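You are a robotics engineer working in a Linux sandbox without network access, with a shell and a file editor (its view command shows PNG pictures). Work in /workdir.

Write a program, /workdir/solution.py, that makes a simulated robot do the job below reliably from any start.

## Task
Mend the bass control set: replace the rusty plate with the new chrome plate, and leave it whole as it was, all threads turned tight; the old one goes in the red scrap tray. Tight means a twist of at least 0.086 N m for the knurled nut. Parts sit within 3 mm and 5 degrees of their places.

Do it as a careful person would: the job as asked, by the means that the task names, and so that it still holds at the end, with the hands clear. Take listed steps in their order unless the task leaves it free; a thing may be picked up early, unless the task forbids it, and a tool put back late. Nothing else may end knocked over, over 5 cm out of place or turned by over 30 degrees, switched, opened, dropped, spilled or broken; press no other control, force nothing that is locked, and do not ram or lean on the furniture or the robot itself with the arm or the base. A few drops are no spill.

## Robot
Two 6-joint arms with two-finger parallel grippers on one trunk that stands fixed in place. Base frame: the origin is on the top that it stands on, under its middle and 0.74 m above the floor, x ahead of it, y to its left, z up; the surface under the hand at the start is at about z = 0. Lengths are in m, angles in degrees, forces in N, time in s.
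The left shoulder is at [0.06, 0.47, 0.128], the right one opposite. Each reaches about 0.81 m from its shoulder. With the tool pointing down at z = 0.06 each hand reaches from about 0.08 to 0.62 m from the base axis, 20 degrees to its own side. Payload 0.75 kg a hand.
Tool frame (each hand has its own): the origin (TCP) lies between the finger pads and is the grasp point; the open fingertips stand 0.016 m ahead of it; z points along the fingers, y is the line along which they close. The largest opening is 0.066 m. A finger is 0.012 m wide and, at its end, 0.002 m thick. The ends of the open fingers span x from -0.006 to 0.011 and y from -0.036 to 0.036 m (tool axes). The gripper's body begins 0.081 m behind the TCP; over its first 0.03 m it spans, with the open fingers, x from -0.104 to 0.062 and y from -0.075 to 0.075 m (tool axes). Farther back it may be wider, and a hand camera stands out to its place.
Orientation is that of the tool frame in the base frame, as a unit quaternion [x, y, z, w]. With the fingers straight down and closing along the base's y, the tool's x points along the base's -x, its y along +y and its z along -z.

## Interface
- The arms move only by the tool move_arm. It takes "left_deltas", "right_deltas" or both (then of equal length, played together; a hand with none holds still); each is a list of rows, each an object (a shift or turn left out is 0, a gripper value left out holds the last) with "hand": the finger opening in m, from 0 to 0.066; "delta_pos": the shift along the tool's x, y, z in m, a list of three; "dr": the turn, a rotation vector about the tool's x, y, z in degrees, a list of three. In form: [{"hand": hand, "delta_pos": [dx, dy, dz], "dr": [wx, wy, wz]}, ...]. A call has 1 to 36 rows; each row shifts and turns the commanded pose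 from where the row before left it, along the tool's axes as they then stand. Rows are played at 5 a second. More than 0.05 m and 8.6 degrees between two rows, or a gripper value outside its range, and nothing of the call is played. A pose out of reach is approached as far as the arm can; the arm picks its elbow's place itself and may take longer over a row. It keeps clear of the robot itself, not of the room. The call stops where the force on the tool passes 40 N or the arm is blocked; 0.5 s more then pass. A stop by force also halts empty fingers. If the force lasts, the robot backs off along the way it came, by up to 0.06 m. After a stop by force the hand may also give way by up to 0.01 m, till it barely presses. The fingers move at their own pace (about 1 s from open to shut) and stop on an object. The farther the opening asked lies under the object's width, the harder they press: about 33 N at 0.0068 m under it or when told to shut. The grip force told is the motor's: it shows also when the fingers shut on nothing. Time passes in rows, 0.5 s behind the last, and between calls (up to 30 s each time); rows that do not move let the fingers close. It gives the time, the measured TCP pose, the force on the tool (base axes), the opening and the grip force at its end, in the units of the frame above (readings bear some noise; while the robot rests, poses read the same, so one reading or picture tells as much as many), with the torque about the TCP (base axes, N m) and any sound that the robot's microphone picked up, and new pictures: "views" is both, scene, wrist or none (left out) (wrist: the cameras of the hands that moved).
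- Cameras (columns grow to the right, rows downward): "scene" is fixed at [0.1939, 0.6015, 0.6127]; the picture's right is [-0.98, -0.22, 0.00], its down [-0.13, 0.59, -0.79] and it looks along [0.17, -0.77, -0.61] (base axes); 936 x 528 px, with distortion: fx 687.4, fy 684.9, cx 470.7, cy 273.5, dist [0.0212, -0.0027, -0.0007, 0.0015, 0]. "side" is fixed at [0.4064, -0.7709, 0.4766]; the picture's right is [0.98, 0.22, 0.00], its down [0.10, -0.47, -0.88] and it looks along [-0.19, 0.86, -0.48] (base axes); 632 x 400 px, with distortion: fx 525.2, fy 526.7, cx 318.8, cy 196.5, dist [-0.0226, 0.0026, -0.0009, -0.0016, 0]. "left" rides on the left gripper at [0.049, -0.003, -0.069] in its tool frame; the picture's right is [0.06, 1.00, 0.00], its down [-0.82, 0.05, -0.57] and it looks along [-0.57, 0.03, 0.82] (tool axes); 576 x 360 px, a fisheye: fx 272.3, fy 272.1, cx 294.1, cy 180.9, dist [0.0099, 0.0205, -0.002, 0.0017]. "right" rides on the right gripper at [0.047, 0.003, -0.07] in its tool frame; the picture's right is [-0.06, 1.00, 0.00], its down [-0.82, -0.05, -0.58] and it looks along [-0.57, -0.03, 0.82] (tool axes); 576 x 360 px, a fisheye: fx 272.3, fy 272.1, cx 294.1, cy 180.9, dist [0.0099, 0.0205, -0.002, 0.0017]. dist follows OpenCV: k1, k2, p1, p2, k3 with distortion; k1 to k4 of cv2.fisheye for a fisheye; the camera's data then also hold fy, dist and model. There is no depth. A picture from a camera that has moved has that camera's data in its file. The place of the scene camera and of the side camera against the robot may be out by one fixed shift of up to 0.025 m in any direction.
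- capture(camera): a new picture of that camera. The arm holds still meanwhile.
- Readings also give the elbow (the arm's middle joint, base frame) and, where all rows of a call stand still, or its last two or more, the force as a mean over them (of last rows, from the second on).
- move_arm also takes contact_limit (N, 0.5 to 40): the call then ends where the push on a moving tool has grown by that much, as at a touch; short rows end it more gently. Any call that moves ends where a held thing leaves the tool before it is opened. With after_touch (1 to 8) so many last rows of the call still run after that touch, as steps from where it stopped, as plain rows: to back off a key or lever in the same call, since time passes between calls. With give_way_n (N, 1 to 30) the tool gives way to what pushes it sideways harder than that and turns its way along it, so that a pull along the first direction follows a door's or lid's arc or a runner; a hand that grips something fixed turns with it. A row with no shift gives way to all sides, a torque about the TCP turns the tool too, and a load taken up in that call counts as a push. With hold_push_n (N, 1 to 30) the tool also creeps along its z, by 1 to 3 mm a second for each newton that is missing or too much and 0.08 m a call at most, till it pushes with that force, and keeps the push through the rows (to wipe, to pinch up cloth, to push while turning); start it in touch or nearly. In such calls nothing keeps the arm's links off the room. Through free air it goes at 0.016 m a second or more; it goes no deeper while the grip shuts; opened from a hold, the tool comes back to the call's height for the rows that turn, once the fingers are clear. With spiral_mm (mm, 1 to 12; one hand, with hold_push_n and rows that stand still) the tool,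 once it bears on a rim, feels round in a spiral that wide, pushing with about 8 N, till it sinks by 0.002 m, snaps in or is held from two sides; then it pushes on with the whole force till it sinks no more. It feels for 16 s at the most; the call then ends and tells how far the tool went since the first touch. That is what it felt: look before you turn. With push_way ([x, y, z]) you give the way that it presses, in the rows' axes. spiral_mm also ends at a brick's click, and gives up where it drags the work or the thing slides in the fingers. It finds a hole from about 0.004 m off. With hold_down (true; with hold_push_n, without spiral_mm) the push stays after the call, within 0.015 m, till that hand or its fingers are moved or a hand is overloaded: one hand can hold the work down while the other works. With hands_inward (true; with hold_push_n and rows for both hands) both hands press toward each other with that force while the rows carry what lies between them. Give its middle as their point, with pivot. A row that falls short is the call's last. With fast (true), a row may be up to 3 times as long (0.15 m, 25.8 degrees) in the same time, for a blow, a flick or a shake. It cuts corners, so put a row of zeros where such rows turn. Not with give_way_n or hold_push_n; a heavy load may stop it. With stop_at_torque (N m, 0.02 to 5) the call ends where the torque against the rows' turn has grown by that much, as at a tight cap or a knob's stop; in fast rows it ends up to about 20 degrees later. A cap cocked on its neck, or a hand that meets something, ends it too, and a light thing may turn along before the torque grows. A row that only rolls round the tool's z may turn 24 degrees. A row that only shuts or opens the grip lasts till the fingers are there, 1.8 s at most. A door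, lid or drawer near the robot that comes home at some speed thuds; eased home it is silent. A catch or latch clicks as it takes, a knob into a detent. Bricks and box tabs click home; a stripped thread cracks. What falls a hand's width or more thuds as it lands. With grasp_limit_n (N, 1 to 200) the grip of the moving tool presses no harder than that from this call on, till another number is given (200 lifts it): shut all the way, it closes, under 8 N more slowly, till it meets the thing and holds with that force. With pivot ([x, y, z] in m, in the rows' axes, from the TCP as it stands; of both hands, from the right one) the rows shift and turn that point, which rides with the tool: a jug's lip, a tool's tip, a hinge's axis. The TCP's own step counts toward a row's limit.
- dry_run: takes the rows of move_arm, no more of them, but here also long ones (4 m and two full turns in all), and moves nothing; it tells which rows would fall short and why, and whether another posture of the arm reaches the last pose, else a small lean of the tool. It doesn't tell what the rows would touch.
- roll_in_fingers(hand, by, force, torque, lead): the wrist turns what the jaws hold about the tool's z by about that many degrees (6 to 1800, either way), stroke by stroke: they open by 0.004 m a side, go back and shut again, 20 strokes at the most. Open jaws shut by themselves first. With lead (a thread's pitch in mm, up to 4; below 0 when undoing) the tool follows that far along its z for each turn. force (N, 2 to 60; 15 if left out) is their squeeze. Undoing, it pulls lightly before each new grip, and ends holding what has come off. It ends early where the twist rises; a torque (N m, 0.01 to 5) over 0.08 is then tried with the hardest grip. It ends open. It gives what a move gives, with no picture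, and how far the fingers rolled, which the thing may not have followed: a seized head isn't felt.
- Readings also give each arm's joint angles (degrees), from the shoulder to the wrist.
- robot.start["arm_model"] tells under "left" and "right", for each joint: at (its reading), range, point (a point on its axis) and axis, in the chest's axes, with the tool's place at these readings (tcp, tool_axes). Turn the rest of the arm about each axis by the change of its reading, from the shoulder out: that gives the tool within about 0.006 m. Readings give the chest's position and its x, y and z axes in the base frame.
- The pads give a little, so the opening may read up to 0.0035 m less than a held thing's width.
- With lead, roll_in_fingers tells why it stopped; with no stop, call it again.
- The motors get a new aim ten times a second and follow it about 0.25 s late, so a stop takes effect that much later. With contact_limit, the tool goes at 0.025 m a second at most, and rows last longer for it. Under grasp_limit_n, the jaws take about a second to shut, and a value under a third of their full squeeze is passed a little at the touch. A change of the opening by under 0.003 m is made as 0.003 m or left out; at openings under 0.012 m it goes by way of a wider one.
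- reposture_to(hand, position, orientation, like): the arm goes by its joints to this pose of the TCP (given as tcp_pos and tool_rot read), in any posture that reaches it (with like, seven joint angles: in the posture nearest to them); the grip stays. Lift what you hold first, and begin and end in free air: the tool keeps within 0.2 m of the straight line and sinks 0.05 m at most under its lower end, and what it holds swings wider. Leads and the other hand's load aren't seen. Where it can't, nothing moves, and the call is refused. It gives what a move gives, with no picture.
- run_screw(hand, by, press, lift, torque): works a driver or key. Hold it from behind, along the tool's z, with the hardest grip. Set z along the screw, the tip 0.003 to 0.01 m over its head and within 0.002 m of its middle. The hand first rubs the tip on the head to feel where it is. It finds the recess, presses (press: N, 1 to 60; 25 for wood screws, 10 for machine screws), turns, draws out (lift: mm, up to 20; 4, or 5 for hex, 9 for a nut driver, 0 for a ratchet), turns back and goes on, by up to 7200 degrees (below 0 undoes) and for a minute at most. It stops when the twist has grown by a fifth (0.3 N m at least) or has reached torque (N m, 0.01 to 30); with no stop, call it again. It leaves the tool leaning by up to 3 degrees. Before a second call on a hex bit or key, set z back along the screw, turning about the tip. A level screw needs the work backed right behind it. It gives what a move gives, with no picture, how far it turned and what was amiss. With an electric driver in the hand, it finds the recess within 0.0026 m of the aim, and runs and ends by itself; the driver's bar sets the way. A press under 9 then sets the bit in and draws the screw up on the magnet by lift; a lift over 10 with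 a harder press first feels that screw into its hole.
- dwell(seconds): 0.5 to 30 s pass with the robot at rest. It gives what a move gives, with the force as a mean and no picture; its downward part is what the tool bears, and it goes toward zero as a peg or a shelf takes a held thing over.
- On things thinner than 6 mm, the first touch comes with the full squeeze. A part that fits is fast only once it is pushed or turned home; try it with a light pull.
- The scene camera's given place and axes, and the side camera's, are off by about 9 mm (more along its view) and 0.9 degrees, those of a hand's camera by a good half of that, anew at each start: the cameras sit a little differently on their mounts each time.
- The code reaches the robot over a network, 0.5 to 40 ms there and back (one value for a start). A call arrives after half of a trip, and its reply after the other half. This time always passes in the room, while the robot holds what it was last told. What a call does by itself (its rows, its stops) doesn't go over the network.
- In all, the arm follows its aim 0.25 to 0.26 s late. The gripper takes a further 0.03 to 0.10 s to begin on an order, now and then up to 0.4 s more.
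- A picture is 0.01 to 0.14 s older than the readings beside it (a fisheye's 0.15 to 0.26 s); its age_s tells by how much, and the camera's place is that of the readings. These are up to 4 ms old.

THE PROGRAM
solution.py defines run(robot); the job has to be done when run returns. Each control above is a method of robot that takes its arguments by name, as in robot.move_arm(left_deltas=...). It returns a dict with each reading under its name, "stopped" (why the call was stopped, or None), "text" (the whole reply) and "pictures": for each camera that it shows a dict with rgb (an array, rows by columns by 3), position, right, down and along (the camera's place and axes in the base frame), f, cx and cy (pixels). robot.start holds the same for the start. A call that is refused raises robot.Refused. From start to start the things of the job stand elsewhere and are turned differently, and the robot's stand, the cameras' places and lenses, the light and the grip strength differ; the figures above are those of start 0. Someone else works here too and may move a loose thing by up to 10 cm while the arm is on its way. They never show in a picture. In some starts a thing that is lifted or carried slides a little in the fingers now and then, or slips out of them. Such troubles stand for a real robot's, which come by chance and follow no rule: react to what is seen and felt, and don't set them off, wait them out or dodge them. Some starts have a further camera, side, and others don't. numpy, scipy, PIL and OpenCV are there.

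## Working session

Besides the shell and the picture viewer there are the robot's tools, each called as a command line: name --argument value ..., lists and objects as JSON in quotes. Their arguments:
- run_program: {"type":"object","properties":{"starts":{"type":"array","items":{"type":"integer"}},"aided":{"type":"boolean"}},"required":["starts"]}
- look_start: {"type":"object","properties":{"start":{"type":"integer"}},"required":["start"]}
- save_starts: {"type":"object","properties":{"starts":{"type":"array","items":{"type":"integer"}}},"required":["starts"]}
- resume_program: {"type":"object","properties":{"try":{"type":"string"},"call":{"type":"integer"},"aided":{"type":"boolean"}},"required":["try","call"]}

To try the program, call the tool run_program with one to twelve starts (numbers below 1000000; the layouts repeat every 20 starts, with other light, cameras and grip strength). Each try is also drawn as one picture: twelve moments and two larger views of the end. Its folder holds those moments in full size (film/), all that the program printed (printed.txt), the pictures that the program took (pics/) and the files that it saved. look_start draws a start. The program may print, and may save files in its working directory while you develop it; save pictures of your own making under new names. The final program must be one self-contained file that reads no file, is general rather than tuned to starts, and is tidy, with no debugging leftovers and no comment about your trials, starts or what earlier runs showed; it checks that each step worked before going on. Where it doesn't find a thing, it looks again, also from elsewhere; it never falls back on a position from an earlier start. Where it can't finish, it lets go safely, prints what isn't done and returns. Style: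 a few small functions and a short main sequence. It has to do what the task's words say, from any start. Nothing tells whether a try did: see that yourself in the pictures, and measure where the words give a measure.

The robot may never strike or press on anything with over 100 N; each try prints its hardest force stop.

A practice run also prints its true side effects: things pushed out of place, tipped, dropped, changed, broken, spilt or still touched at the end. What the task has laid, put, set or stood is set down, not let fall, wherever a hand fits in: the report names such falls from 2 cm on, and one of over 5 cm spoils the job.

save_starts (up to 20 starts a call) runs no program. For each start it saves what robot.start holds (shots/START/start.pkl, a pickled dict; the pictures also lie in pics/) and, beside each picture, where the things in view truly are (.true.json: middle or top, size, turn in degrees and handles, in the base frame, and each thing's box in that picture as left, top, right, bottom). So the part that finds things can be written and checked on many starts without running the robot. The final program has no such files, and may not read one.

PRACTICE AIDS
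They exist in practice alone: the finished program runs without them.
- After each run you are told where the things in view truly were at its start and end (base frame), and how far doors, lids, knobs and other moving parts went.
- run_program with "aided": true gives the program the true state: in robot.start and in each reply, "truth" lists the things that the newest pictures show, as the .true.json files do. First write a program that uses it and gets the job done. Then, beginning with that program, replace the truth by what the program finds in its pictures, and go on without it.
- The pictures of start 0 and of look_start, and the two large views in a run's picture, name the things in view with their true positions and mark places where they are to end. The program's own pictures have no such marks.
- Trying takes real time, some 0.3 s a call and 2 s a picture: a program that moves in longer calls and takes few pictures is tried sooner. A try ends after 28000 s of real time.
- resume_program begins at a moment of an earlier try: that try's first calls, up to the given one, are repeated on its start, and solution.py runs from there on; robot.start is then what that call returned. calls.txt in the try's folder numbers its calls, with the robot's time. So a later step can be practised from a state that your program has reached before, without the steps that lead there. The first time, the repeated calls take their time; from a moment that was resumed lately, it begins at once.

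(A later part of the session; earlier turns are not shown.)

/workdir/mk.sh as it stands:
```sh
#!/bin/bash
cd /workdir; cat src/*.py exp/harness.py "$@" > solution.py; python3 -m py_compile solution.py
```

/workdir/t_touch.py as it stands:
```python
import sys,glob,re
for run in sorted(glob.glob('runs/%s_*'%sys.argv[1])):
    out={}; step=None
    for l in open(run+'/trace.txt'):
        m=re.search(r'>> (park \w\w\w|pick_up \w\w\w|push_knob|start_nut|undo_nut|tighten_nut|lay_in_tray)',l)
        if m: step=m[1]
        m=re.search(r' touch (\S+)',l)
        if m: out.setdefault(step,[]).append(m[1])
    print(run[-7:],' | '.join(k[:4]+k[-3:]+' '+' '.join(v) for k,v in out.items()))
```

```bash
cd /workdir && cat src/b_arm.py src/c_bench.py
```

```text
# ---------------------------------------------------------------- arms

WRIST = 0.2               # from the TCP back to the wrist joint
REACH = 0.592             # from the shoulder to the wrist, with the elbow still bent
CRUISE = 0.102            # TCP height at which a carried part clears the set
JOINT_STIFFNESS = 245.0   # N m / rad


def over(frame):
    return raised(frame, max(CRUISE - frame.position[2], 0))


def rolled(tool, angle):
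    """A tool frame turned about the axis of the held part; clockwise from above is positive."""
    pivot = Frame([GRIP_X, 0, 0], np.eye(3))
    return spun(tool @ pivot, angle) @ pivot.inverse()


def rows_along(path, stride, swing=8):
    rows = []
    for start, end in zip(path, path[1:]):
        spin = turn_vector(start.axes.T @ end.axes)
        count = int(max(norm(end.position - start.position) / stride, norm(spin) / swing)) + 1
        shift = start.inner(end.position) / count
        rows += [{"delta_pos": (shift @ turn(spin * k / count)).tolist(), "dr": (spin / count).tolist()}
                 for k in range(count)]
    return rows


class Arm:
    """One arm: what it was told (aim), what its motors read (read) and where it truly is (tool)."""

    def __init__(self, robot, side):
        self.robot, self.side = robot, side
        self.sign = 1 if side == "left" else -1
        self.shoulder = np.array([0.06, 0.47 * self.sign, 0.128])
        self.note(robot.start)
        self.aim = self.read
        self.sag = np.zeros(6)                        # from the aim to the reading, at rest
        self.error = np.zeros(6)                      # from the reading to the true frame ...
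        self.twist = Frame(np.zeros(3), np.eye(3))    # ... and the last joint's own part of that
        self.drag = 4.0                               # the force that friction shows on the way down
        self.held = self.load = None                  # the part that it carries, and its frame in the tool's
        self.tint, self.views = None, []
        shot = robot.start["pictures"][side]
        axes = Rotation.from_matrix(np.c_[shot["right"], shot["down"], shot["along"]]).as_matrix()
        self.mount = self.read.inverse() @ Frame(shot["position"], axes)

    def note(self, reply):
        self.reply = reply
        self.read = Frame(self["tcp_pos"], Rotation.from_quat(self["tool_rot"]).as_matrix())

    def __getitem__(self, reading):
        return self.reply[f"{self.side}_{reading}"]

    @property
    def tool(self):
        return self.true(self.read)

    def true(self, read):
        return read.nudged(self.error) @ self.twist

    def aim_for(self, goal):
        return (goal @ self.twist.inverse()).nudged(-self.error).nudged(-self.sag)

    def correct(self, tool):
        """Learn that the hand is truly at this frame."""
        tilt = Rotation.align_vectors(tool.axes[:, 2], self.read.axes[:, 2])[0]
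        self.error = np.r_[tool.position - self.read.position, tilt.as_rotvec(degrees=True)]
        self.twist = self.read.nudged(self.error).inverse() @ tool

    def grip_at(self, thing):
        """The hand's frame that has its load at that frame."""
        return thing @ self.load.inverse()

    def stretch(self, goal):
        """How far the wrist would be from the shoulder."""
        return norm(goal.outer([0, 0, -WRIST]) - self.shoulder)

    def within_reach(self, goal):
        """The goal, drawn toward the shoulder as far as it has to be."""
        inward = (self.shoulder - goal.position) * [1, 1, 0]
        while self.stretch(goal) > REACH:
            goal = Frame(goal.position + 0.02 * inward, goal.axes)
        return goal

    def bearing(self, frame):
        outward = frame.outer([0, 0, -WRIST]) - self.shoulder
        return np.degrees(np.arctan2(outward[1], outward[0]))

    def wrist_turn(self, frame):
        """The angle that the last joint takes for a frame that points about downward."""
        return wrapped(frame.yaw - self.bearing(frame))

    def route(self, goal):
        """The aims that lead to a true frame, turning the hand the way round that the wrist allows."""
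        end = self.aim_for(goal)
        swing = self.wrist_turn(end) + self.bearing(end) - self.wrist_turn(self.aim) - self.bearing(self.aim)
        midway = Frame((self.aim.position + end.position) / 2, yawed(swing / 2) @ self.aim.axes)
        return [self.aim, midway, end] if abs(swing) > 60 else [self.aim, end]

    def reaches(self, goal, margin=0.0):
        """Whether the hand can come down on a frame from above, with that margin toward the trunk."""
        if self.stretch(over(goal)) > REACH or abs(self.wrist_turn(goal)) > 150:
            return False
        goal = Frame(goal.position - margin * goal.position * [1, 1, 0] / norm(goal.position[:2]), goal.axes)
        rows = rows_along(self.route(over(goal)) + [self.aim_for(goal)], stride=1, swing=180)
        verdict = self.robot.dry_run(**{self.side + "_deltas": rows})["text"]
        return "short" not in verdict

    def play(self, rows, aim, **options):
        """Play rows that end at aim. Tells whether they were all played."""
        for first in range(0, len(rows), 36):
            self.note(self.robot.move_arm(**{self.side + "_deltas": rows[first:first + 36]}, **options))
            whole = not self.reply["stopped"] and "short" not in self.reply["text"]
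            if not whole:
                break
        self.aim = aim if whole else self.read.nudged(-self.sag)
        if self.held and ("left the tool" in self.reply["text"] or self["gripper_width"] < self.held.kind.half[0]):
            part, self.held = self.held, None
            part.fell_at(self.tool @ self.load)
            raise Trouble(f"the {part.kind.name} slipped out of the fingers")
        return whole

    def steer(self, aim, stride=0.015):
        """Lead the aim along a straight line to a new one."""
        return self.play(rows_along([self.aim, aim], stride), aim)

    def shift(self, vector):
        return self.steer(self.aim.nudged(np.r_[vector, 0, 0, 0]))

    def move(self, goal):
        path = self.route(goal)
        return self.play(rows_along(path, stride=0.03), path[-1])

    def rise(self):
        if self.tool.position[2] < CRUISE - 0.005:
            self.shift((CRUISE + 0.012 - self.tool.position[2]) * UP)

    def travel(self, goal):
        """Go over everything to the point above a goal, arriving from above."""
        self.rise()
        self.move(raised(over(goal), 0.012))
        self.steer(raised(self.aim, -0.012), stride=0.004)

    def fingers(self, opening):
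        self.held = None
        self.play([{"hand": opening}, {}, {}], self.aim)

    def grasp(self, kind):
        """Shut the fingers. Tells whether they closed on something as wide as that kind."""
        self.fingers(0)
        return self.grips(kind)

    def grips(self, kind):
        return -0.0045 < self["gripper_width"] - 2 * kind.half[0] < 0.002

    def let_go(self, opening):
        self.relax()
        self.fingers(opening)
        self.glide(raised(self.tool, 0.02))
        self.rise()

    def roll(self, angle):
        count = int(abs(angle) / 23) + 1
        return self.play([{"dr": [0, 0, angle / count]}] * count, rolled(self.aim, angle), pivot=[GRIP_X, 0, 0])

    def relax(self):
        """Take the strain out of shoulder and elbow, so that the hand neither presses nor drifts."""
        for _ in range(2):
            self.note(self.robot.dwell(seconds=0.6))
            wrist = self.read.outer([0, 0, -WRIST])
            axis = np.cross(UP, wrist - self.shoulder)
            change = np.zeros(6)
            for joint in (self.shoulder, self["elbow"]):
                spin = axis * (axis @ np.cross(wrist - joint, self["mean force"])) / (axis @ axis) / JOINT_STIFFNESS
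                change += np.r_[np.cross(spin, self.read.position - joint), np.degrees(spin)]
            self.steer(self.aim.nudged(change))

    def glide(self, goal, push=6.0, step=0.0025):
        """Go straight up or down to a true frame in short steps, steering sideways by the readings.

        The joints keep sliding one way, so their friction does not upset the steering. On the way up
        it steers only lightly, as a shaft may still guide the hand.
        Tells whether the goal's height was reached before the hand pushed or pulled that hard.
        """
        way = np.sign(goal.position[2] - self.tool.position[2])
        limit, steered = self.drag + push, np.zeros(2)
        for _ in range(80):
            miss = goal.beyond(self.tool)
            if way * miss[2] < 0.0009:
                return True
            rise = way * np.clip(abs(miss[2]), 0.001, step * (2 if abs(miss[2]) > 0.02 else 1))
            sideways = np.clip(0.6 * miss[:2] - 0.5 * steered * (way > 0), -abs(rise), abs(rise))
            steered += sideways
            change = np.r_[sideways, rise, 0, 0, np.clip(0.5 * miss[5], -0.6, 0.6) * (way < 0)]
            if not self.steer(self.aim.nudged(change)) or -way * self["wrist_force"][2] > limit:
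                break
            if way < 0 and miss[2] < -0.01:
                self.drag += 0.15 * np.clip(self["wrist_force"][2] - self.drag, -1, 1)
                self.sag += 0.15 * (self.read.beyond(self.aim) - self.sag)
        return False

    def descend(self, goal, within):
        """Glide down to a true frame, and again from higher up while the hand ends too far beside it."""
        for _ in range(4):
            if self.tool.position[2] < goal.position[2] + 0.01:
                self.shift((goal.position[2] + 0.026 - self.tool.position[2]) * UP)
            if not self.glide(goal):
                return False
            if norm(goal.beyond(self.tool)[:2]) < within:
                break
        return True

    def touch(self, goal, push=3.5):
        """Come down on something that is expected at a true frame. Returns how much higher it was met."""
        if self.tool.position[2] < goal.position[2] + 0.006 or self.glide(raised(goal, 0.005)):
            self.glide(raised(goal, -0.007), push, step=0.0015)
        return self.tool.position[2] - goal.position[2]

    def skim(self, goal, clearance):
        """Feel for the surface that the fingertips meet at goal, and come to rest just clear of it."""
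        above = self.touch(goal)
        if abs(above) > 0.004:
            return False
        self.error[2] -= above
        reached = self.descend(raised(goal, clearance), within=0.0011)
        self.relax()
        return reached

    def press(self, height, push):
        """Go down unsteered, so that a taper can centre the hand: to a height, a push or a snap."""
        for _ in range(40):
            self.shift(-0.0012 * UP)
            if self.tool.position[2] < height or self["wrist_force"][2] > self.drag + push or "snap" in self.reply["text"]:
                return

    def align(self, goal):
        """One correction of the hand's turn and of its place in plan."""
        change = goal.beyond(self.tool)
        change[2] = -0.003
        self.steer(self.aim.nudged(change))

    def picture(self):
        self.note(self.robot.dwell(seconds=0.5))
        shot = self.robot.capture(camera=self.side)["pictures"][self.side]
        held = self.held.kind.half if self.held else (0, 0)
        return Picture(shot, self.tool, self.mount, self["gripper_width"], held, self.tint)

    def retire(self):
        """Go to the arm's own side, out of the other's way."""
        self.travel(Frame([0.25, 0.38 * self.sign, 0.2], DOWN))

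    def calibrate(self):
        """Place the camera against the fingers, with the bare table behind them."""
        for x, y, pitch in ((0.25, 0.25, 20), (0.22, 0.38, 25), (0.3, 0.15, 30)):
            self.move(Frame([x, y * self.sign, 0.22], turn([0, pitch, 0]) @ DOWN))
            pictures = []
            for opening in (0.025, 0.066):
                self.fingers(opening)
                pictures.append(self.picture())
            mount, met = fit_mount(self.mount, pictures)
            if met > 0.65:
                self.mount, self.tint = mount, pictures[-1].tint
                return
        raise Trouble(f"the {self.side} camera does not show the fingers")

    def look_around(self, eye):
        """Pictures of the table with the camera at one place high above it, each with the hand's reading."""
        views = []
        self.travel(self.within_reach(Frame(eye - 0.08 * UP, DOWN)))
        for pitch in (-24, -6, 12, 30):
            axes = turn([0, pitch, 0]) @ DOWN
            self.move(self.within_reach(Frame(eye - axes @ self.mount.position, axes)))
            views.append((self.picture(), self.read))
        self.move(self.within_reach(Frame(eye - 0.08 * UP, DOWN)))
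        return views


# ---------------------------------------------------------------- finding the way on the bench

FOUND = 0.42              # the least score of a true match
SMALL_OPENING = 0.034


class Part:
    """A part of the job: its seat on the set, and where it was last known to lie when off it."""

    def __init__(self, kind, seat, place=None):
        self.kind, self.seat, self.place = kind, seat, place
        self.wound, self.twists = THREAD_TURN, []     # of a nut: degrees on its thread, and torques felt

    def fell_at(self, frame):
        self.place = levelled(frame, 0)
        if self.kind in (RUSTY, CHROME):
            self.kind = self.kind._replace(height=0.011)    # midway between the table and what it may lie on


class Bench:
    """Both arms, the frames of the set's base and of the tray, and the parts."""

    def __init__(self, robot):
        self.arms = [Arm(robot, "left"), Arm(robot, "right")]
        self.arm, self.base, self.tray = self.arms[1], None, None
        self.knobs, self.nuts, self.rusty, self.chrome = [], [], None, None

    def use(self, arm):
        """Make an arm the one at work, once the other is out of its way."""
        if self.arm is not arm:
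            self.arm.retire()
        self.arm = arm
        return arm

    def nearest_arm(self, place):
        return self.use(min(self.arms, key=lambda arm: norm(place.position - arm.shoulder)))

    def taken(self, but):
        """Where the knobs and nuts are, but for one."""
        return [part.place or part.seat for part in self.knobs + self.nuts if part is not but]

    def lookalikes(self, part):
        """Points where there is something else that may look like a knob or nut."""
        along = grid([0], np.linspace(*POT_PITCH * np.array([-1.5, 1.5]), 13), [0])
        plate = raised(self.chrome.place, self.chrome.kind.height) if self.chrome.place else self.chrome.seat
        return [*(place.outer(part.kind.height * UP) for place in self.taken(but=part)), *self.base.outer(SCREWS),
                *self.base.outer(along + PLATE_TOP * UP), *plate.outer(along)]


def small_load(depth=0.0, lean=0):
    """A knob's or nut's frame in the tool's, its foot that far below the fingertips of a hand that leans."""
    axes = (turn([0, lean, 0]) @ DOWN).T
    return Frame([GRIP_X, 0, TIP] - (depth + FINGER[1, 0, 0] * abs(axes[0, 2])) * axes[:, 2], axes)


def upright_grip(thing):
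    return thing @ small_load().inverse()


def plate_load(lean):
    """A plate's frame in the tool's, held across its middle by a hand that leans along it."""
    axes = (yawed(90) @ turn([0, lean, 0]) @ DOWN).T
    return Frame([GRIP_X, 0, TIP - 0.008] - axes @ (0.001 * UP), axes)


def sight(arm, base, lost=False):
    """Learn from a picture of the set where the hand truly is. Returns the picture."""
    picture = arm.picture()
    for wide in (True,) if lost else (False, True):
        if wide:
            picture.tool = base @ find([picture], BASE, base, 0.08)[0].inverse() @ picture.tool
            picture.tool = fit_base(picture, base, 0.008, 4)[0]
        tool, (long_edges, ends, screws) = fit_base(picture, base, 0.004, 1.5)
        if long_edges + screws / 2 >= 14 and ends + screws >= 10:
            arm.correct(tool)
            picture.tool = tool
            return picture
    raise Trouble("the set does not show where it should")


def lookout(arm, base, aside=0.0):
    """Where the hand's camera has the whole set before it."""
    return arm.within_reach(Frame(base.outer([-0.01, aside * arm.sign, 0.14]), base.axes @ DOWN))


def measure_base(arm, base):
    """The base's frame, from two sightings between which the hand goes a known way."""
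    seen, read = [], []
    for aside in (0.1, 0.0):
        arm.travel(lookout(arm, base, aside))
        sight(arm, base, lost=True)
        seen.append(arm.tool)
        read.append(arm.read.position)
    ways = np.array([read[1] - read[0], seen[1].position - seen[0].position])
    angles = np.degrees(np.arctan2(ways[:, 1], ways[:, 0]))
    axes = yawed(wrapped(angles[0] - angles[1]))
    change = Frame((read[1] - axes @ seen[1].position) * [1, 1, 0], axes)
    arm.correct(change @ seen[1])
    return change @ base


def best_match(bench, kind, near):
    """A large thing's frame from either arm's first look around, or else from a new search."""
    thing, score = max((find(arm.views, kind, near, 0.4) for arm in bench.arms), key=lambda match: match[1])
    return thing if score > FOUND else search(bench.arm, kind, near)


def survey(bench):
    """Find the set, the tray and the new plate, and tie both hands to the set."""
    views = {}
    for arm in bench.arms:
        arm.calibrate()
        arm.retire()
    for arm in bench.arms:
        views[arm] = bench.use(arm).look_around(np.array([0.25, 0.12 * arm.sign, 0.33]))
        arm.views = [picture for picture, _ in views[arm]]
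    base = best_match(bench, BASE, Frame([0.3, 0, 0], np.eye(3)))
    first = bench.nearest_arm(base)
    base = bench.base = measure_base(first, base)
    for arm in sorted(bench.arms, key=lambda arm: arm is not first):
        if arm is not first:
            bench.use(arm).travel(lookout(arm, base))
            sight(arm, base, lost=True)
        for picture, read in views[arm]:
            picture.tool = arm.true(read)
    pots = [Frame(base.outer([0, k * POT_PITCH, 0]), base.axes) for k in (-1, 0, 1)]
    bench.knobs = [Part(KNOB, raised(pot, KNOB_FOOT)) for pot in pots]
    bench.nuts = [Part(NUT, raised(pot, PLATE_TOP)) for pot in pots]
    bench.rusty = Part(RUSTY, raised(base, PLATE_TOP - 0.002))
    bench.chrome = Part(CHROME, bench.rusty.seat, best_match(bench, CHROME, base))
    bench.tray = best_match(bench, TRAY, base)


def search(arm, kind, near, avoid=()):
    """Look for a thing that is not where it was: from above that place, then from all round it."""
    for x, y, radius in ((0, 0, 0.14), (-0.06, 0.1, 0.3), (-0.06, -0.1, 0.3), (0, 0.2 * arm.sign, 0.45)):
        eye = np.r_[np.clip(near.position[0] + x, 0.2, 0.3), near.position[1] + y, 0.27]
        thing, score = find([picture for picture, _ in arm.look_around(eye)], kind, near, radius, avoid)
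        if score > FOUND:
            return thing
    raise Trouble(f"the {kind.name} was not found")


def hover(arm, kind, thing, grip, avoid=()):
    """Bring the hand over a loose thing, wherever it is by now; grip(thing) is the hand's frame at it."""
    searched = False
    for _ in range(7):
        arm.travel(grip(thing))
        seen, score = find([arm.picture()], kind, thing, 0.03, avoid)
        if score < FOUND:
            avoid = [*avoid, thing.outer(kind.height * UP)] if searched else avoid
            seen, searched = search(arm, kind, thing, avoid), True
        elif norm(seen.position - thing.position) < 0.008 and abs(wrapped(seen.yaw - thing.yaw)) < 7:
            return seen
        thing = seen
    raise Trouble(f"the hand did not get over the {kind.name}")


def facing(arm, goal, yaw):
    """How far the last joint has to roll a hand at goal to give it that yaw."""
    return arm.wrist_turn(goal) - wrapped(yaw - arm.bearing(goal))


def approach(bench, goal):
    """Bring the hand truly over a goal on the set, which it sights while facing it. Returns the picture."""
    arm = bench.arm
    swing = facing(arm, goal, bench.base.yaw)
    for _ in range(3):
        arm.travel(raised(over(rolled(goal, swing)), PLATE_HALF[1] * norm(goal.axes[:2, 2])))
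        before = arm.tool
        picture = sight(arm, bench.base)
        change = arm.tool.beyond(before)
        if norm(change[:3]) < 0.003 and norm(change[3:]) < 1.5:
            break
    if abs(swing) > 10:
        arm.roll(-swing)
    arm.align(goal)
    return picture


def free_spots(bench, part):
    """Places on the bare table which the arm at work reaches, the nearest to a part's seat first."""
    arm, base = bench.arm, bench.base
    steps = np.arange(-0.3, 0.3, 0.004)
    points = base.outer(grid(steps, steps, [0])).reshape(len(steps), -1, 3)
    bare = cv2.medianBlur(np.uint8(plan_view(arm.views, "table", points) > 0), 3)
    room = 0.004 * cv2.distanceTransform(bare, cv2.DIST_L2, 5)
    spots = points[(room > 0.04) & (points[..., 0] < base.position[0])]
    for place in bench.taken(but=part):
        spots = spots[norm(spots[:, :2] - place.position[:2]) > 0.044]
    while len(spots):
        spot = Frame(spots[norm(spots - part.seat.position).argmin()], base.axes)
        goals = arm.grip_at(spot), upright_grip(spot)
        if all(arm.reaches(goal, margin=0.018) for goal in goals):
            yield spot
        spots = spots[norm(spots - spot.position) > 0.015]
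```

```bash
cd /workdir && cat src/d_job.py; cat exp/harness.py
```

```text
# ---------------------------------------------------------------- knobs and nuts

STROKE = 270              # degrees that the wrist turns between two grips
NUT_OPENING = 0.026
CLEARANCE = 0.0022        # of the turning fingertips over the plate
TIGHT = 0.086             # N m


def fit_small(picture, kind, camera, thing, between=None):
    """Correct a knob's or nut's frame across its axis; between is the gap that it shows through."""
    if kind is KNOB:
        layer, edges = picture.light, knob_outline(thing.inner(camera.position))
    else:
        layer, edges = picture.blue, nut_outline()
    if between:
        edges = edges[:, abs(edges[0, :, 1]) < between / 2 - 0.0025]
    return fit_outline(picture, layer, camera, thing, edges, [0.003, 0.002, 1e-5, 0.01, 0.01, 0.01], (6, 4, 3, 2))


def look_at_load(arm):
    """Where a held knob or nut sits in the fingers, if the picture tells."""
    load, met = fit_small(arm.picture(), arm.held.kind, arm.mount, arm.load, between=arm["gripper_width"])
    return load if met > 0.4 else arm.load


def clutter(picture, thing, x, y):
    """The share of these points round a frame that is seen to be other than bare table."""
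    return (plan_view([picture], "table", thing.outer(grid(x, y, [0]))) < -0.5).mean()


def park(bench, part):
    """Stand the held knob or nut on a free place on the table."""
    arm = bench.arm
    around = np.linspace(-0.024, 0.024, 13)
    for spot in free_spots(bench, part):
        goal = arm.grip_at(spot)
        arm.travel(goal)
        if clutter(arm.picture(), spot, around, around) < 0.05:
            arm.align(goal)
            if arm.touch(goal) < 0.006:
                part.place = levelled(arm.tool @ arm.load, 0)
                arm.let_go(SMALL_OPENING)
                part.place = hover(arm, part.kind, part.place, upright_grip, bench.lookalikes(part))
                return
    raise Trouble(f"there is no room for the {part.kind.name}")


def choose_small_grip(arm, thing):
    """The turn and lean of a hand that reaches a round thing with most room for the fingers; or None."""
    picture = arm.picture()
    along, across = np.linspace(-0.016, 0.016, 9), np.outer([-1, 1], np.linspace(0.016, 0.032, 5)).ravel()
    costs = {(angle, lean): clutter(picture, spun(thing, angle), along, across) + abs(angle) / 400 + abs(lean) / 100
             for angle in range(-75, 76, 25) for lean in (0, 16, -16, 30, -30)}
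    for angle, lean in sorted(costs, key=costs.get):
        if arm.reaches(spun(thing, angle) @ small_load(lean=lean).inverse(), margin=0.008):
            return angle, lean


def get_over(bench, part):
    """Bring a hand that reaches it over a knob or nut on the table. Returns the part's frame, turned as the hand is."""
    for arm in sorted(bench.arms, key=lambda arm: norm(part.seat.position - arm.shoulder)):
        bench.use(arm).fingers(SMALL_OPENING)
        part.place = hover(arm, part.kind, part.place, upright_grip, bench.lookalikes(part))
        grip = choose_small_grip(arm, part.place)
        if grip:
            arm.load = small_load(lean=grip[1])
            return hover(arm, part.kind, spun(part.place, grip[0]), arm.grip_at, bench.lookalikes(part))
    raise Trouble(f"the {part.kind.name} is out of reach")


def pick_up(bench, part):
    """Take a knob or nut from the table, with the fingertips close to its foot."""
    thing = get_over(bench, part)
    arm, kind = bench.arm, part.kind
    arm.align(arm.grip_at(thing))
    arm.glide(raised(arm.grip_at(thing), 0.035))
    picture = arm.picture()
    thing, score = find([picture], kind, thing, 0.008)
    if score < FOUND:
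        raise Trouble(f"the {kind.name} is no longer under the hand")
    thing = fit_small(picture, kind, arm.tool @ arm.mount, thing)[0]
    if not arm.skim(arm.grip_at(thing), kind.height / 5):
        raise Trouble(f"the fingers did not get beside the {kind.name}")
    if not arm.grasp(kind):
        raise Trouble(f"the fingers missed the {kind.name}")
    arm.held, arm.load = part, Frame(arm.tool.inner(thing.position) * [1, 0, 1], arm.load.axes)
    arm.glide(raised(arm.tool, 0.01))
    arm.load = spun(look_at_load(arm), wrapped(part.place.yaw - thing.yaw) * (kind is KNOB))


def lower_on_shaft(bench, seat, slack):
    """Thread the held knob or nut over its shaft, till it bears within slack of the seat."""
    arm = bench.arm
    if norm(arm.load.axes[:2, 2]) > 0.1 or not arm.reaches(arm.grip_at(seat)):
        raise Trouble(f"this grip does not bring the {arm.held.kind.name} to its shaft")
    for x, y in MM * np.array([[0, 0], [0, 0], [-1.3, 0], [1.3, 0], [0, -1.3], [0, 1.3]]):
        goal = arm.grip_at(seat.nudged([x, y, 0, 0, 0, 0]))
        approach(bench, goal)
        arm.descend(raised(goal, SHAFT_TOP + 0.003 - seat.position[2]), within=0.0008)
        if arm.touch(goal) < slack:
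            return
        arm.relax()
    raise Trouble(f"the {arm.held.kind.name} did not go over its shaft")


def grasp_on_shaft(arm, part):
    """Shut the fingers on a knob or nut on its shaft."""
    if not arm.grasp(part.kind):
        raise Trouble(f"the {part.kind.name} is not between the fingers")


def pull_knob(bench, knob):
    arm = bench.nearest_arm(knob.seat)
    arm.load = small_load(0.002)
    goal = arm.grip_at(knob.seat)
    arm.fingers(SMALL_OPENING)
    approach(bench, goal)
    if not arm.descend(goal, within=0.002):
        raise Trouble("the fingers did not get beside the knob")
    arm.relax()
    grasp_on_shaft(arm, knob)
    if not arm.glide(raised(arm.tool, 0.013), push=25) or not arm.grips(KNOB):
        raise Trouble("the knob did not come off")
    arm.held = knob
    arm.glide(raised(arm.tool, 0.003))


def push_knob(bench, knob):
    arm = bench.arm
    lower_on_shaft(bench, knob.seat, slack=0.006)
    if "snap" not in arm.reply["text"]:
        arm.press(KNOB_FOOT + TIP - 0.004, push=22)
    if "snap" not in arm.reply["text"]:
        raise Trouble("the knob did not snap home")
    knob.place = arm.held = None
    arm.let_go(SMALL_OPENING)


def stroke_start(arm, seat, wrist_turn):
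    """The seat, turned so that a hand that holds a nut on it has its wrist at that angle."""
    return spun(seat, wrist_turn - arm.wrist_turn(upright_grip(seat)))


def get_round_nut(bench, nut, wrist_turn):
    """Bring the open fingers round a nut on its shaft, just clear of the plate, which they feel for."""
    arm = bench.nearest_arm(nut.seat)
    goal = upright_grip(stroke_start(arm, nut.seat, wrist_turn))
    arm.fingers(NUT_OPENING)
    approach(bench, goal)
    if not arm.skim(goal, CLEARANCE):
        raise Trouble("the fingers did not get beside the nut")
    return arm


def regrip(arm, nut, wrist_turn, height=CLEARANCE):
    """Let the nut go, turn the wrist to the start of a stroke, and take the nut again."""
    arm.fingers(NUT_OPENING)
    arm.roll(arm.wrist_turn(arm.tool) - wrist_turn)
    arm.shift(0.6 * (nut.seat.outer(height * UP) - arm.tool.outer([GRIP_X, 0, TIP])))
    grasp_on_shaft(arm, nut)


def turn_nut(arm, nut, angle):
    """Turn a nut that is on its shaft, where it cannot fall. Tells whether the fingers still have it."""
    arm.held = None
    nut.wound += angle
    return arm.roll(angle) and arm["gripper_width"] > NUT.half[0]


def undo_nut(bench, nut):
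    arm = get_round_nut(bench, nut, -STROKE / 2)
    for _ in range(14):
        regrip(arm, nut, -STROKE / 2, CLEARANCE + 0.003 * np.clip(1 - nut.wound / THREAD_TURN, 0, 1))
        if turn_nut(arm, nut, -STROKE) and nut.wound < 0:
            arm.load = small_load(arm.tool.position[2] - TIP - THREAD_TOP)
            if arm.glide(raised(arm.tool, 0.004), step=0.0015) and arm.glide(raised(arm.tool, 0.008)) and arm.grips(NUT):
                arm.held = nut
                arm.glide(raised(arm.tool, 0.006))
                return
            arm = get_round_nut(bench, nut, -STROKE / 2)
    raise Trouble("the nut did not come off")


def start_nut(bench, nut):
    arm = bench.arm
    lower_on_shaft(bench, levelled(stroke_start(arm, nut.seat, STROKE / 2), THREAD_TOP), slack=0.008)
    nut.place, nut.wound, nut.twists = None, 0, []
    turn_nut(arm, nut, STROKE)
    arm.let_go(NUT_OPENING)


def tighten_stroke(arm, nut):
    """One stroke in short steps. Tells whether the twist has risen well over that of the free nut."""
    excess = 0
    while arm.wrist_turn(arm.tool) > -STROKE / 2 and turn_nut(arm, nut, 10):
        nut.twists.append(arm["torque"][2])
        excess = max(excess + nut.twists[-1] - np.median(nut.twists) - TIGHT, 0)
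        if excess > 2 * TIGHT:
            return True
    return excess > TIGHT and arm["gripper_width"] < NUT.half[0]


def tighten_nut(bench, nut):
    """Run the nut down in whole strokes, and feel for the plate in the last ones."""
    arm = get_round_nut(bench, nut, STROKE / 2)
    while nut.wound < 2 * THREAD_TURN:
        regrip(arm, nut, STROKE / 2)
        if nut.wound + 2 * STROKE < THREAD_TURN:
            turn_nut(arm, nut, STROKE)
            nut.twists.append(arm["torque"][2])
        elif tighten_stroke(arm, nut):
            arm.fingers(NUT_OPENING)
            arm.let_go(NUT_OPENING)
            return
    raise Trouble("the nut does not get tight")


# ---------------------------------------------------------------- plates

PLATE_OPENING = 0.046


def either_way(arm, thing, load):
    """The hand's frame that has a plate at thing, whichever way round it reaches best; or None."""
    goals = [spun(thing, angle) @ load.inverse() for angle in (0, 180)]
    goals.sort(key=lambda goal: arm.stretch(goal) + 1e-4 * abs(arm.wrist_turn(goal)))
    return next((goal for goal in goals if arm.reaches(goal)), None)


def plate_goal(arm, thing):
    goal = either_way(arm, thing, arm.load)
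    if goal is None:
        raise Trouble("the plate's place is out of reach")
    return goal


def choose_plate_grip(bench, *places):
    """Set to work the arm, with the most upright hand, that can have a plate at all these places."""
    bench.arm.retire()
    for lean in (0, 8, -8, 16, -16, 24, -24):
        for arm in sorted(bench.arms, key=lambda arm: sum(norm(place.position - arm.shoulder) for place in places)):
            if all(either_way(arm, place, plate_load(lean)) for place in places):
                bench.use(arm).load = plate_load(lean)
                return arm
    raise Trouble("no arm reaches both of the plate's places")


def across_tray(arm, tray):
    """Where the hand sees the tray past the plate that it carries."""
    goal = plate_goal(arm, raised(tray, 0.01))
    view = raised(rolled(goal, 90 * np.sign(arm.wrist_turn(goal))), 0.13)
    return arm.within_reach(view @ Frame([0.015, 0, 0], np.eye(3)))


def lift_rusty_plate(bench, rusty):
    arm = choose_plate_grip(bench, rusty.seat, raised(bench.tray, 0.01))
    goal = plate_goal(arm, rusty.seat)
    arm.fingers(PLATE_OPENING)
    approach(bench, goal)
    if not arm.glide(goal):
        raise Trouble("the fingers did not get beside the rusty plate")
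    arm.relax()
    if not arm.grasp(RUSTY) or not arm.glide(raised(arm.tool, 0.028), push=10) or not arm.grips(RUSTY):
        raise Trouble("the rusty plate did not come off")
    arm.held = rusty


def lay_in_tray(bench, rusty):
    arm = bench.arm
    bench.tray = hover(arm, TRAY, bench.tray, lambda tray: across_tray(arm, tray))
    goal = plate_goal(arm, raised(bench.tray, 0.01))
    arm.travel(goal)
    if arm.touch(goal) > 0.012:
        raise Trouble("the rusty plate did not go down into the tray")
    rusty.place = levelled(arm.tool @ arm.load, 0)
    arm.let_go(0.038)
    picture = arm.picture()
    plate, score = find([picture], RUSTY, rusty.place, 0.03)
    beside = plate.outer(grid([-0.021, 0.021], np.linspace(-0.07, 0.07, 8), [0.004]))
    if score < FOUND or plan_view([picture], "red", beside).sum() <= 0:
        raise Trouble("the rusty plate does not lie in the tray")


def look_at_plate(arm, kind, plate, spread):
    """Correct the frame of a plate under the hand, which is good to about spread in its own axes."""
    picture = arm.picture()
    camera, origin = plate.inverse() @ arm.tool @ arm.mount, Frame(np.zeros(3), np.eye(3))
    layer = picture.blue if kind.holes else picture.rust
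    seen, met = fit_outline(picture, layer, camera, origin, plate_outline(), spread, (14, 14, 10, 6, 3, 2, 2))
    if met < 0.4:
        raise Trouble(f"the {kind.name} is no longer under the hand")
    return plate @ seen


def look_at_held_plate(arm, picture):
    """Where the chrome plate sits in the fingers, if the picture tells."""
    load, met = fit_outline(picture, picture.blue, arm.mount, arm.load, plate_outline(),
                            [0.002, 0.0007, 0.003, 1, 4, 1.5], (12, 8, 5, 3, 2, 2))
    return load if met > 0.35 else arm.load


def look_at_laid_plate(bench, seat):
    """The frame of the chrome plate, once it has been let go on the pots."""
    picture = approach(bench, upright_grip(bench.base))
    plate, met = fit_outline(picture, picture.blue, picture.tool @ picture.mount, seat, plate_outline(holes=()),
                             [0.002, 0.002, 0.006, 2, 4, 1.5], (14, 10, 6, 3, 2, 2))
    if met < 0.5:
        raise Trouble("the chrome plate does not lie on the pots")
    return plate


def pick_up_plate(bench, part):
    """Take a plate from where it lies, as deep between the fingers as what is under it allows."""
    kind, height = part.kind, part.kind.height - 0.002
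    destination = raised(bench.tray, 0.01) if part is bench.rusty else part.seat
    arm = choose_plate_grip(bench, raised(part.place, height), destination)
    arm.fingers(PLATE_OPENING)
    part.place = hover(arm, kind, part.place, lambda plate: plate_goal(arm, raised(plate, height)))
    plate = plate_goal(arm, raised(part.place, height)) @ arm.load
    plate = look_at_plate(arm, kind, plate, [0.005, 0.005, 0.01, 3, 0.7, 3])
    arm.align(arm.grip_at(plate))
    arm.glide(arm.grip_at(raised(plate, 0.03)))
    plate = look_at_plate(arm, kind, plate, [0.002, 0.002, 0.003, 1, 0.5, 1])
    if not arm.glide(arm.grip_at(plate), push=3.5):
        arm.load = arm.tool.inverse() @ plate
    arm.relax()
    if not arm.grasp(kind):
        raise Trouble(f"the fingers missed the {kind.name}")
    arm.held = part
    arm.glide(raised(arm.tool, 0.015))
    if part is bench.chrome:
        arm.load = look_at_held_plate(arm, arm.picture())


def seat_chrome_plate(bench, chrome):
    """Lower the plate over the shafts and let it slide down the bushings; where it catches, shift it."""
    arm = bench.arm
    seat = plate_goal(arm, chrome.seat) @ arm.load
    arm.rise()
    arm.shift([min(seat.position[0] - arm.tool.position[0], 0), 0, 0])
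    load = look_at_held_plate(arm, approach(bench, arm.grip_at(seat)))
    if norm(load.position - arm.load.position) > 0.0014:
        arm.load = load
    goal = arm.grip_at(seat)
    for _ in range(6):
        arm.descend(raised(goal, 0.026), within=0.0008)
        arm.glide(raised(goal, 0.013))
        if arm.tool.position[2] > goal.position[2] + 0.02:
            raise Trouble("the chrome plate did not go over the shafts")
        arm.let_go(PLATE_OPENING)
        plate = look_at_laid_plate(bench, seat)
        if plate.position[2] < seat.position[2] + 0.0022:
            chrome.place = None
            return
        arm.travel(goal)
        arm.glide(raised(goal, plate.position[2] - seat.position[2]))
        arm.relax()
        if not arm.grasp(CHROME) or not arm.glide(raised(goal, 0.036), push=10):
            raise Trouble("the chrome plate is stuck on the bushings")
        arm.held = chrome
        goal = seat @ levelled(plate, seat.position[2]).inverse() @ goal
    raise Trouble("the chrome plate does not go down on the pots")


# ---------------------------------------------------------------- the job

def back_off(bench):
    """After a trouble: take the hand up and away, and stand a held knob or nut on the table."""
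    arm = bench.arm
    if not arm.held:
        arm.let_go(arm["gripper_width"] + 0.01 if arm["gripper_width"] < 0.025 else PLATE_OPENING)
    elif arm.held.kind in (KNOB, NUT):
        park(bench, arm.held)
    else:
        arm.relax()
        arm.rise()


def persist(bench, step, *arguments):
    """Do a step; after a trouble, back off and take it up again from how things then stand."""
    for attempt in range(6):
        try:
            if attempt:
                back_off(bench)
            return step(bench, *arguments)
        except Trouble as trouble:
            last = trouble
    raise last


def take_off(bench, part, remove):
    if part.place:
        pick_up(bench, part)
    else:
        remove(bench, part)
    park(bench, part)


def put_back(bench, part, fasten):
    pick_up(bench, part)
    fasten(bench, part)


def scrap_rusty_plate(bench):
    if not bench.arm.held:
        (pick_up_plate if bench.rusty.place else lift_rusty_plate)(bench, bench.rusty)
    lay_in_tray(bench, bench.rusty)


def fit_chrome_plate(bench):
    if not bench.arm.held:
        pick_up_plate(bench, bench.chrome)
    seat_chrome_plate(bench, bench.chrome)


def fit_nut(bench, nut):
    """Start a nut and tighten it; one that has been spinning without getting tight is started afresh."""
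    if nut.wound >= 2 * THREAD_TURN:
        nut.wound = THREAD_TURN
        take_off(bench, nut, undo_nut)
    if nut.place:
        put_back(bench, nut, start_nut)
    tighten_nut(bench, nut)


def steps(bench):
    """The job in order: what each step does, its function and its arguments."""
    knobs, nuts = list(enumerate(bench.knobs, 1)), list(enumerate(bench.nuts, 1))[::-1]
    return ([(f"pull knob {n} off", take_off, knob, pull_knob) for n, knob in knobs]
            + [(f"undo nut {n}", take_off, nut, undo_nut) for n, nut in nuts]
            + [("lay the rusty plate in the tray", scrap_rusty_plate), ("fit the chrome plate", fit_chrome_plate)]
            + [(f"fit and tighten nut {n}", fit_nut, nut) for n, nut in nuts]
            + [(f"push knob {n} on", put_back, knob, push_knob) for n, knob in knobs])


def clear_hands(bench):
    """Set down whatever is still held, where it came from, and take the hand away."""
    arm, part = bench.arm, bench.arm.held
    with suppress(Trouble, arm.robot.Refused):
        if part:
            goal = (raised(part.place, part.kind.height) if part.place else part.seat) @ arm.load.inverse()
            arm.travel(goal)
            arm.glide(raised(goal, -0.02))
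        if arm.tool.position[2] < CRUISE - 0.01:
            arm.let_go(PLATE_OPENING)
        arm.retire()


def run(robot):
    bench = Bench(robot)
    to_do = [("the whole job",)]
    try:
        persist(bench, survey)
        to_do = steps(bench)
        while to_do:
            persist(bench, *to_do[0][1:])
            del to_do[0]
        print("The chrome plate is fitted, its nuts are tight, the knobs are on and the rusty plate is in the tray.")
    except (Trouble, robot.Refused) as trouble:
        print(f"Stopped, as {trouble}. Not done: {'; '.join(step[0] for step in to_do)}.")
    clear_hands(bench)

import pickle as _pk, os as _os, traceback as _tb, time as _time
np.set_printoptions(precision=2,suppress=True,linewidth=200)
LOG=[]; ARMS={}; TRACE=[]; SPY=[None]; BENCH=[None]; DEPTH=[0]
_init=Arm.__init__
def _init2(s,robot,side): _init(s,robot,side); ARMS[side]=s
Arm.__init__=_init2
_binit=Bench.__init__
def _binit2(s,robot): _binit(s,robot); BENCH[0]=s
Bench.__init__=_binit2
def tr(*a): TRACE.append('%4d %s'%(SPY[0].n,'  '*DEPTH[0])+' '.join(str(x) for x in a))
def _plain(v):
    if isinstance(v,Frame): return ('F',v.position,v.axes)
    if isinstance(v,Kind): return ('K',v.name,v.height)
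    if isinstance(v,Arm): return ('A',v.side)
    if isinstance(v,Part): return ('Q',_plain(vars(v)))
    if isinstance(v,Picture): return ('P',v.shot,_plain(v.tool),_plain(v.mount),v.opening,v.held,v.tint)
    if isinstance(v,dict): return {k:_plain(x) for k,x in v.items()}
    if isinstance(v,list): return [_plain(x) for x in v]
    if isinstance(v,tuple): return ('T',[_plain(x) for x in v])
    return v
def _live(v):
    if isinstance(v,tuple):
        if v[0]=='F': return Frame(v[1],v[2])
        if v[0]=='K':
            k=[k for k in globals().values() if isinstance(k,Kind) and k.name==v[1]][0]
            return k if len(v)<3 or v[2]==k.height else k._replace(height=v[2])
        if v[0]=='A': return ARMS[v[1]]
        if v[0]=='Q': q=Part(None,None); vars(q).update(_live(v[1])); return q
        if v[0]=='P': return Picture(v[1],_live(v[2]),_live(v[3]),*v[4:])
        return tuple(_live(x) for x in v[1])
    if isinstance(v,dict): return {k:_live(x) for k,x in v.items()}
    if isinstance(v,list): return [_live(x) for x in v]
    return v
_pinit=Picture.__init__
def _pinit2(s,shot,*a): _pinit(s,shot,*a); s.shot=shot
Picture.__init__=_pinit2
STATES={}
def _snap():
    b=BENCH[0]
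    STATES[SPY[0].n]=dict(bench=_plain(vars(b)),arms={a.side:_plain({k:v for k,v in vars(a).items() if k not in('robot','reply')}) for a in b.arms})
def restore(robot,run,n):
    S=_pk.load(open('/workdir/runs/%s/log.pkl'%run,'rb'))['states'][n]; robot.n=n
    b=Bench.__new__(Bench); BENCH[0]=b
    for side in S['arms']: a=Arm.__new__(Arm); a.robot=robot; ARMS[side]=a
    for side,v in S['arms'].items(): vars(ARMS[side]).update(_live(v)); ARMS[side].note(robot.dwell(seconds=0.5))
    vars(b).update(_live(S['bench']))
    for a in b.arms:
        if isinstance(a.held,Part): a.held=[p for p in b.knobs+b.nuts+[b.rusty,b.chrome] if p.kind.name==a.held.kind.name and norm(p.seat.position-a.held.seat.position)<1e-6][0]
    return b
def go_on(bench,first,last=None):
    for _,*step in steps(bench)[first:last]: persist(bench,*step)
    bench.arm.retire()
class Spy:
    def __init__(s,robot): s._r=robot; s.start=robot.start; s.Refused=robot.Refused; s.n=0; SPY[0]=s
    def __getattr__(s,name):
        f=getattr(s._r,name)
        def call(**k):
            r=f(**k); s.n+=1
            rec=dict(n=s.n,name=name,k=k,r=dict(r))
            if name=='capture':
                a=ARMS.get(k['camera'])
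                if a is not None: rec['arm']=dict(read=(a.read.position,a.read.axes),tool=(a.tool.position,a.tool.axes),error=a.error.copy(),mount=(a.mount.position,a.mount.axes),opening=a['gripper_width'],side=a.side,held=tuple(a.held.kind.half) if a.held else (0,0),tint=a.tint,load=(a.load.position,a.load.axes) if a.load else None)
            LOG.append(rec)
            if name=='dry_run':
                if 'short' in r['text']: tr('[dry]',r['text'][:160].replace('\n',' / '))
            elif name!='capture' and text(r): tr('[%s] %s'%(name,text(r)[:200]))
            return r
        return call
def truth(robot,name): return [t for t in robot.start['truth'] if t['name']==name]
def text(r): return ' / '.join(l for l in r['text'].split('\n') if l and not l.startswith(('left_','right_','chest','time','left joints','right joints')))
def mm(v): return (np.asarray(v)*1000).round(1)
def err(a): return np.r_[a.error*[1e3,1e3,1e3,1,1,1],turn_vector(a.twist.axes)[2]].round(1)
def fr(f): return '%s %s'%(mm(f.position),turn_vector(f.axes@(DOWN if f.axes[2,2]<0 else np.eye(3))).round(1))
def state(a): return '%s tip %s F %s w %.1f'%(a.side[0],mm(a.tool.outer([GRIP_X,0,TIP])),np.array(a['wrist_force']).round(0),a['gripper_width']*1e3)
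def _wrap(owner,name,say):
    f=getattr(owner,name) if owner else globals().get(name)
    if f is None: return
    def g(*a,**k):
        r=f(*a,**k); m=say(r,*a,**k)
        if m: tr(name,m)
        return r
    setattr(owner,name,g) if owner else globals().__setitem__(name,g)
def _step(name):
    f=globals().get(name)
    if f is None: return
    def g(*a,**k):
        if DEPTH[0]==0 and BENCH[0] and BENCH[0].chrome and name!='survey': _snap()
        tr('>>',name,*[x.kind.name+str(mm(x.seat.position[1])) for x in a if isinstance(x,Part)]); DEPTH[0]+=1
        try: return f(*a,**k)
        except Trouble as e:
            if not getattr(e,'told',0): e.told=1; tr('!!',name,repr(e)); print(SPY[0].n,name,repr(e))
            raise
        finally: DEPTH[0]-=1
    globals()[name]=g
_wrap(None,'find',lambda r,p,k,near,rad,*a,**kw:'%s r%d %s d %s s %.2f'%(k.name,rad*1e3,fr(r[0]),mm(r[0].position-near.position)[:2],r[1]))
_wrap(None,'fit_base',lambda r,p,*a:'%s d %s'%(r[1],(r[0].beyond(p.tool)*[1e3,1e3,1e3,1,1,1]).round(1)))
_wrap(None,'fit_outline',lambda r,p,l,c,t,*a:'%s d %s q %.2f'%(fr(r[0]),(r[0].beyond(t)*[1e3,1e3,1e3,1,1,1]).round(1),r[1]))
_wrap(None,'fit_mount',lambda r,*a:'%.2f'%r[1])
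_wrap(None,'measure_base',lambda r,*a:fr(r))
_wrap(Arm,'correct',lambda r,a,t:'%s %s'%(a.side[0],err(a)))
_wrap(Arm,'glide',lambda r,a,g,*x,**k:'%s miss %s %s'%(r,(a.tool.beyond(g)*[1e3,1e3,1e3,1,1,1]).round(1),state(a)))
_wrap(Arm,'press',lambda r,a,h,*x,**k:'dz %.1f %s'%((a.tool.position[2]-h)*1e3,state(a)))
_wrap(Arm,'touch',lambda r,*a,**k:'%.1f'%(r*1e3))
_wrap(Arm,'grasp',lambda r,a,k:'%s %s'%(r,state(a)))
_wrap(Arm,'roll',lambda r,a,x,**k:'%d tz %.2f j %d %s'%(x,a['torque'][2],a['joint angles'][6],state(a)) if a['gripper_width']<0.02 else '')
for _n in 'survey take_off put_back park pick_up pull_knob push_knob undo_nut fit_nut scrap_rusty_plate fit_chrome_plate search approach hover choose_plate_grip start_nut tighten_nut pick_up_plate lift_rusty_plate lay_in_tray seat_chrome_plate back_off stand_up'.split(): _step(_n)
_run=run
def run(robot):
    spy=Spy(robot); t0=_time.time()
    try: globals().get('main',_run)(spy)
    except Trouble as e: print("END",repr(e))
    except Exception: print(_tb.format_exc()[-500:]); tr(_tb.format_exc())
    finally:
        print('calls',spy.n,'real',round(_time.time()-t0))
        _pk.dump(dict(log=LOG,start=dict(robot.start),states=STATES),open('log.pkl','wb')); open('trace.txt','w').write('\n'.join(TRACE)+'\n')
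```

```bash
cd /workdir && ./mk.sh && wc -l solution.py && python3 t_touch.py 036 | tail -40; cat ed.py lg.py; ls runs | tail -20; ls exp
```

```text
1479 solution.py
start22 parkkno -0.7 -0.9 0.6 | undonut 1.0 0.3 0.8 | parknut -2.1 -0.1 -0.5 | lay_ray 7.4 | picknut 0.2 1.2 0.1 | starnut 3.1 3.7 2.1 | tighnut 1.0 0.6 1.4 | pickkno 0.7 1.4 0.4 | pushnob 10.2 10.9 2.0 0.8 2.6
start26 parkkno -0.2 -0.4 -0.8 | undonut 1.1 0.3 0.4 | parknut -2.1 -1.6 -1.1 | lay_ray 0.4 | picknut 0.6 0.7 -0.3 | starnut 1.0 0.2 0.3 | tighnut 0.6 0.5 1.1 | pickkno 0.1 1.3 -0.1 | pushnob 1.4 1.1 1.3
start32 parkkno -0.7 0.5 -0.5 | undonut 0.7 0.2 -0.0 | parknut -1.8 0.3 -1.2 | lay_ray 1.2 | picknut 0.4 0.3 0.2 | starnut 0.9 0.2 -0.2 | tighnut 0.8 0.0 0.4 | pickkno 0.3 0.3 0.2 | pushnob 1.4 1.0 1.5
start33 parkkno -1.3 -0.3 -0.6 | undonut 1.0 0.2 1.0 | parknut -2.4 -2.0 -2.1 | lay_ray 1.3 | picknut 1.0 -0.7 -1.3 | starnut 1.1 0.5 0.6 | tighnut 0.6 0.6 1.1 | pickkno -0.2 0.6 0.6 | pushnob 1.4 10.8 1.3 1.7
start34 parkkno -0.5 -1.4 -0.9 | undonut 0.5 0.4 0.8 | parknut -2.3 -1.5 -1.7 | lay_ray 0.1 | picknut -0.3 0.1 0.2 | starnut 4.9 0.2 0.5 | tighnut 1.0 0.1 0.9 | pickkno 0.3 0.2 0.1 | pushnob 0.6 0.6 1.9
start35 parkkno -0.8 0.2 -1.1 | undonut 0.7 -0.0 -0.0 | parknut -1.5 2.0 -0.8 | lay_ray 1.8 | picknut -0.1 0.8 0.8 | starnut 1.2 0.4 2.0 | tighnut 0.6 0.2 0.3 | pickkno 0.0 0.0 0.0 | pushnob 0.6 0.6 1.7
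start36 parkkno 0.1 0.2 0.1 | undonut 1.0 -0.1 0.2 | parknut -0.2 -2.3 -2.4 | lay_ray 0.6 | picknut 0.7 0.8 0.1 | starnut 0.9 0.2 -0.2 | tighnut 1.2 0.2 0.3 | pickkno 0.4 0.7 0.1 | pushnob 1.1 0.9 1.7
start37 parkkno -1.9 -0.2 -1.0 | undonut 1.0 0.3 0.5 | parknut -1.2 -2.1 -1.6 | lay_ray 2.1 | picknut -0.0 -0.4 0.9 | starnut 0.8 0.1 0.1 | tighnut 0.9 0.2 0.6 | pickkno -0.2 -0.4 0.3 | pushnob 1.1 0.6 2.0
start38 parkkno 1.0 -0.5 -0.3 | undonut 0.8 0.7 1.0 | parknut -1.5 -1.5 -2.4 | lay_ray 0.5 | picknut 0.3 0.0 -0.3 | starnut 1.2 0.1 2.1 | tighnut 1.5 0.7 1.4 | pickkno 0.1 1.0 0.2 | pushnob 1.4 0.8 1.8
start39 parkkno 0.3 0.6 -0.6 | undonut 1.4 0.6 0.4 | parknut -1.5 -1.9 -1.7 | lay_ray 0.8 | picknut 0.2 0.3 0.2 | starnut 1.2 -0.1 1.2 | tighnut 0.5 0.3 0.1 | pickkno 0.1 | pushnob -0.0
def sub(f,a,b,n=1):
    f='/workdir/'+f
    s=open(f).read(); assert s.count(a)>=1,(f,a); assert n==0 or s.count(a)==n,(f,a,s.count(a)); open(f,'w').write(s.replace(a,b))
def between(f,a,b,new):
    f='/workdir/'+f
    s=open(f).read(); i=s.index(a); j=s.index(b,i) if b else len(s); open(f,'w').write(s[:i]+new+s[j:])
import sys,glob,pickle,numpy as np
from PIL import Image, ImageDraw
for f in sorted(glob.glob('/workdir/src/*.py')): exec(open(f).read())
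np.set_printoptions(precision=2,suppress=True,linewidth=200)
def caps(run):
    D=pickle.load(open(run+'/log.pkl','rb')); out=[]
    for l in D['log']:
        if l['name']=='capture' and 'arm' in l:
            a=l['arm']; out.append(dict(n=l['n'],shot=l['r']['pictures'][a['side']],read=Frame(*a['read']),error=a['error'],tool=Frame(*a['tool']) if 'tool' in a else Frame(*a['read']).nudged(a['error']),mount=Frame(*a['mount']),opening=a['opening'],side=a['side'],held=a.get('held',(0,0)),tint=a.get('tint')))
    return out,D
def overlay(shot,pts,met=None,s=3,crop=None):
    im=Image.fromarray(shot['rgb']).resize((576*s,360*s),Image.BICUBIC); d=ImageDraw.Draw(im)
    for i,p in enumerate(pts):
        x,y=(p+0.5)*s; d.ellipse([x-1.5,y-1.5,x+1.5,y+1.5],fill=(0,255,0) if met is None or met[i] else (255,0,255))
    return im.crop([c*s for c in crop]) if crop else im
def tile(ims,cols,out='/workdir/pics/m1.png'):
    w=max(m.width for m in ims);h=max(m.height for m in ims)
    W=Image.new('RGB',(w*cols,h*((len(ims)+cols-1)//cols)))
    for i,m in enumerate(ims): W.paste(m,((i%cols)*w,(i//cols)*h))
    W.save(out)
def pic(c): return Picture(c['shot'],c['tool'],c['mount'],c['opening'],c['held'],c.get('tint'))
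035_start23
035_start24
035_start25
035_start26
035_start27
035_start28
035_start29
035_start30
035_start31
036_start22
036_start26
036_start32
036_start33
036_start34
036_start35
036_start36
036_start37
036_start38
036_start39
037_start19
base.py
e2.py
e3.py
e4.py
e5.py
e6.py
e7.py
flow.py
harness.py
m1.py
m10.py
m11.py
m12.py
m2.py
m3.py
m4.py
m5.py
m6.py
m7.py
m8.py
m9.py
s1.py
x1.py
x2.py
x3.py
x4.py
```

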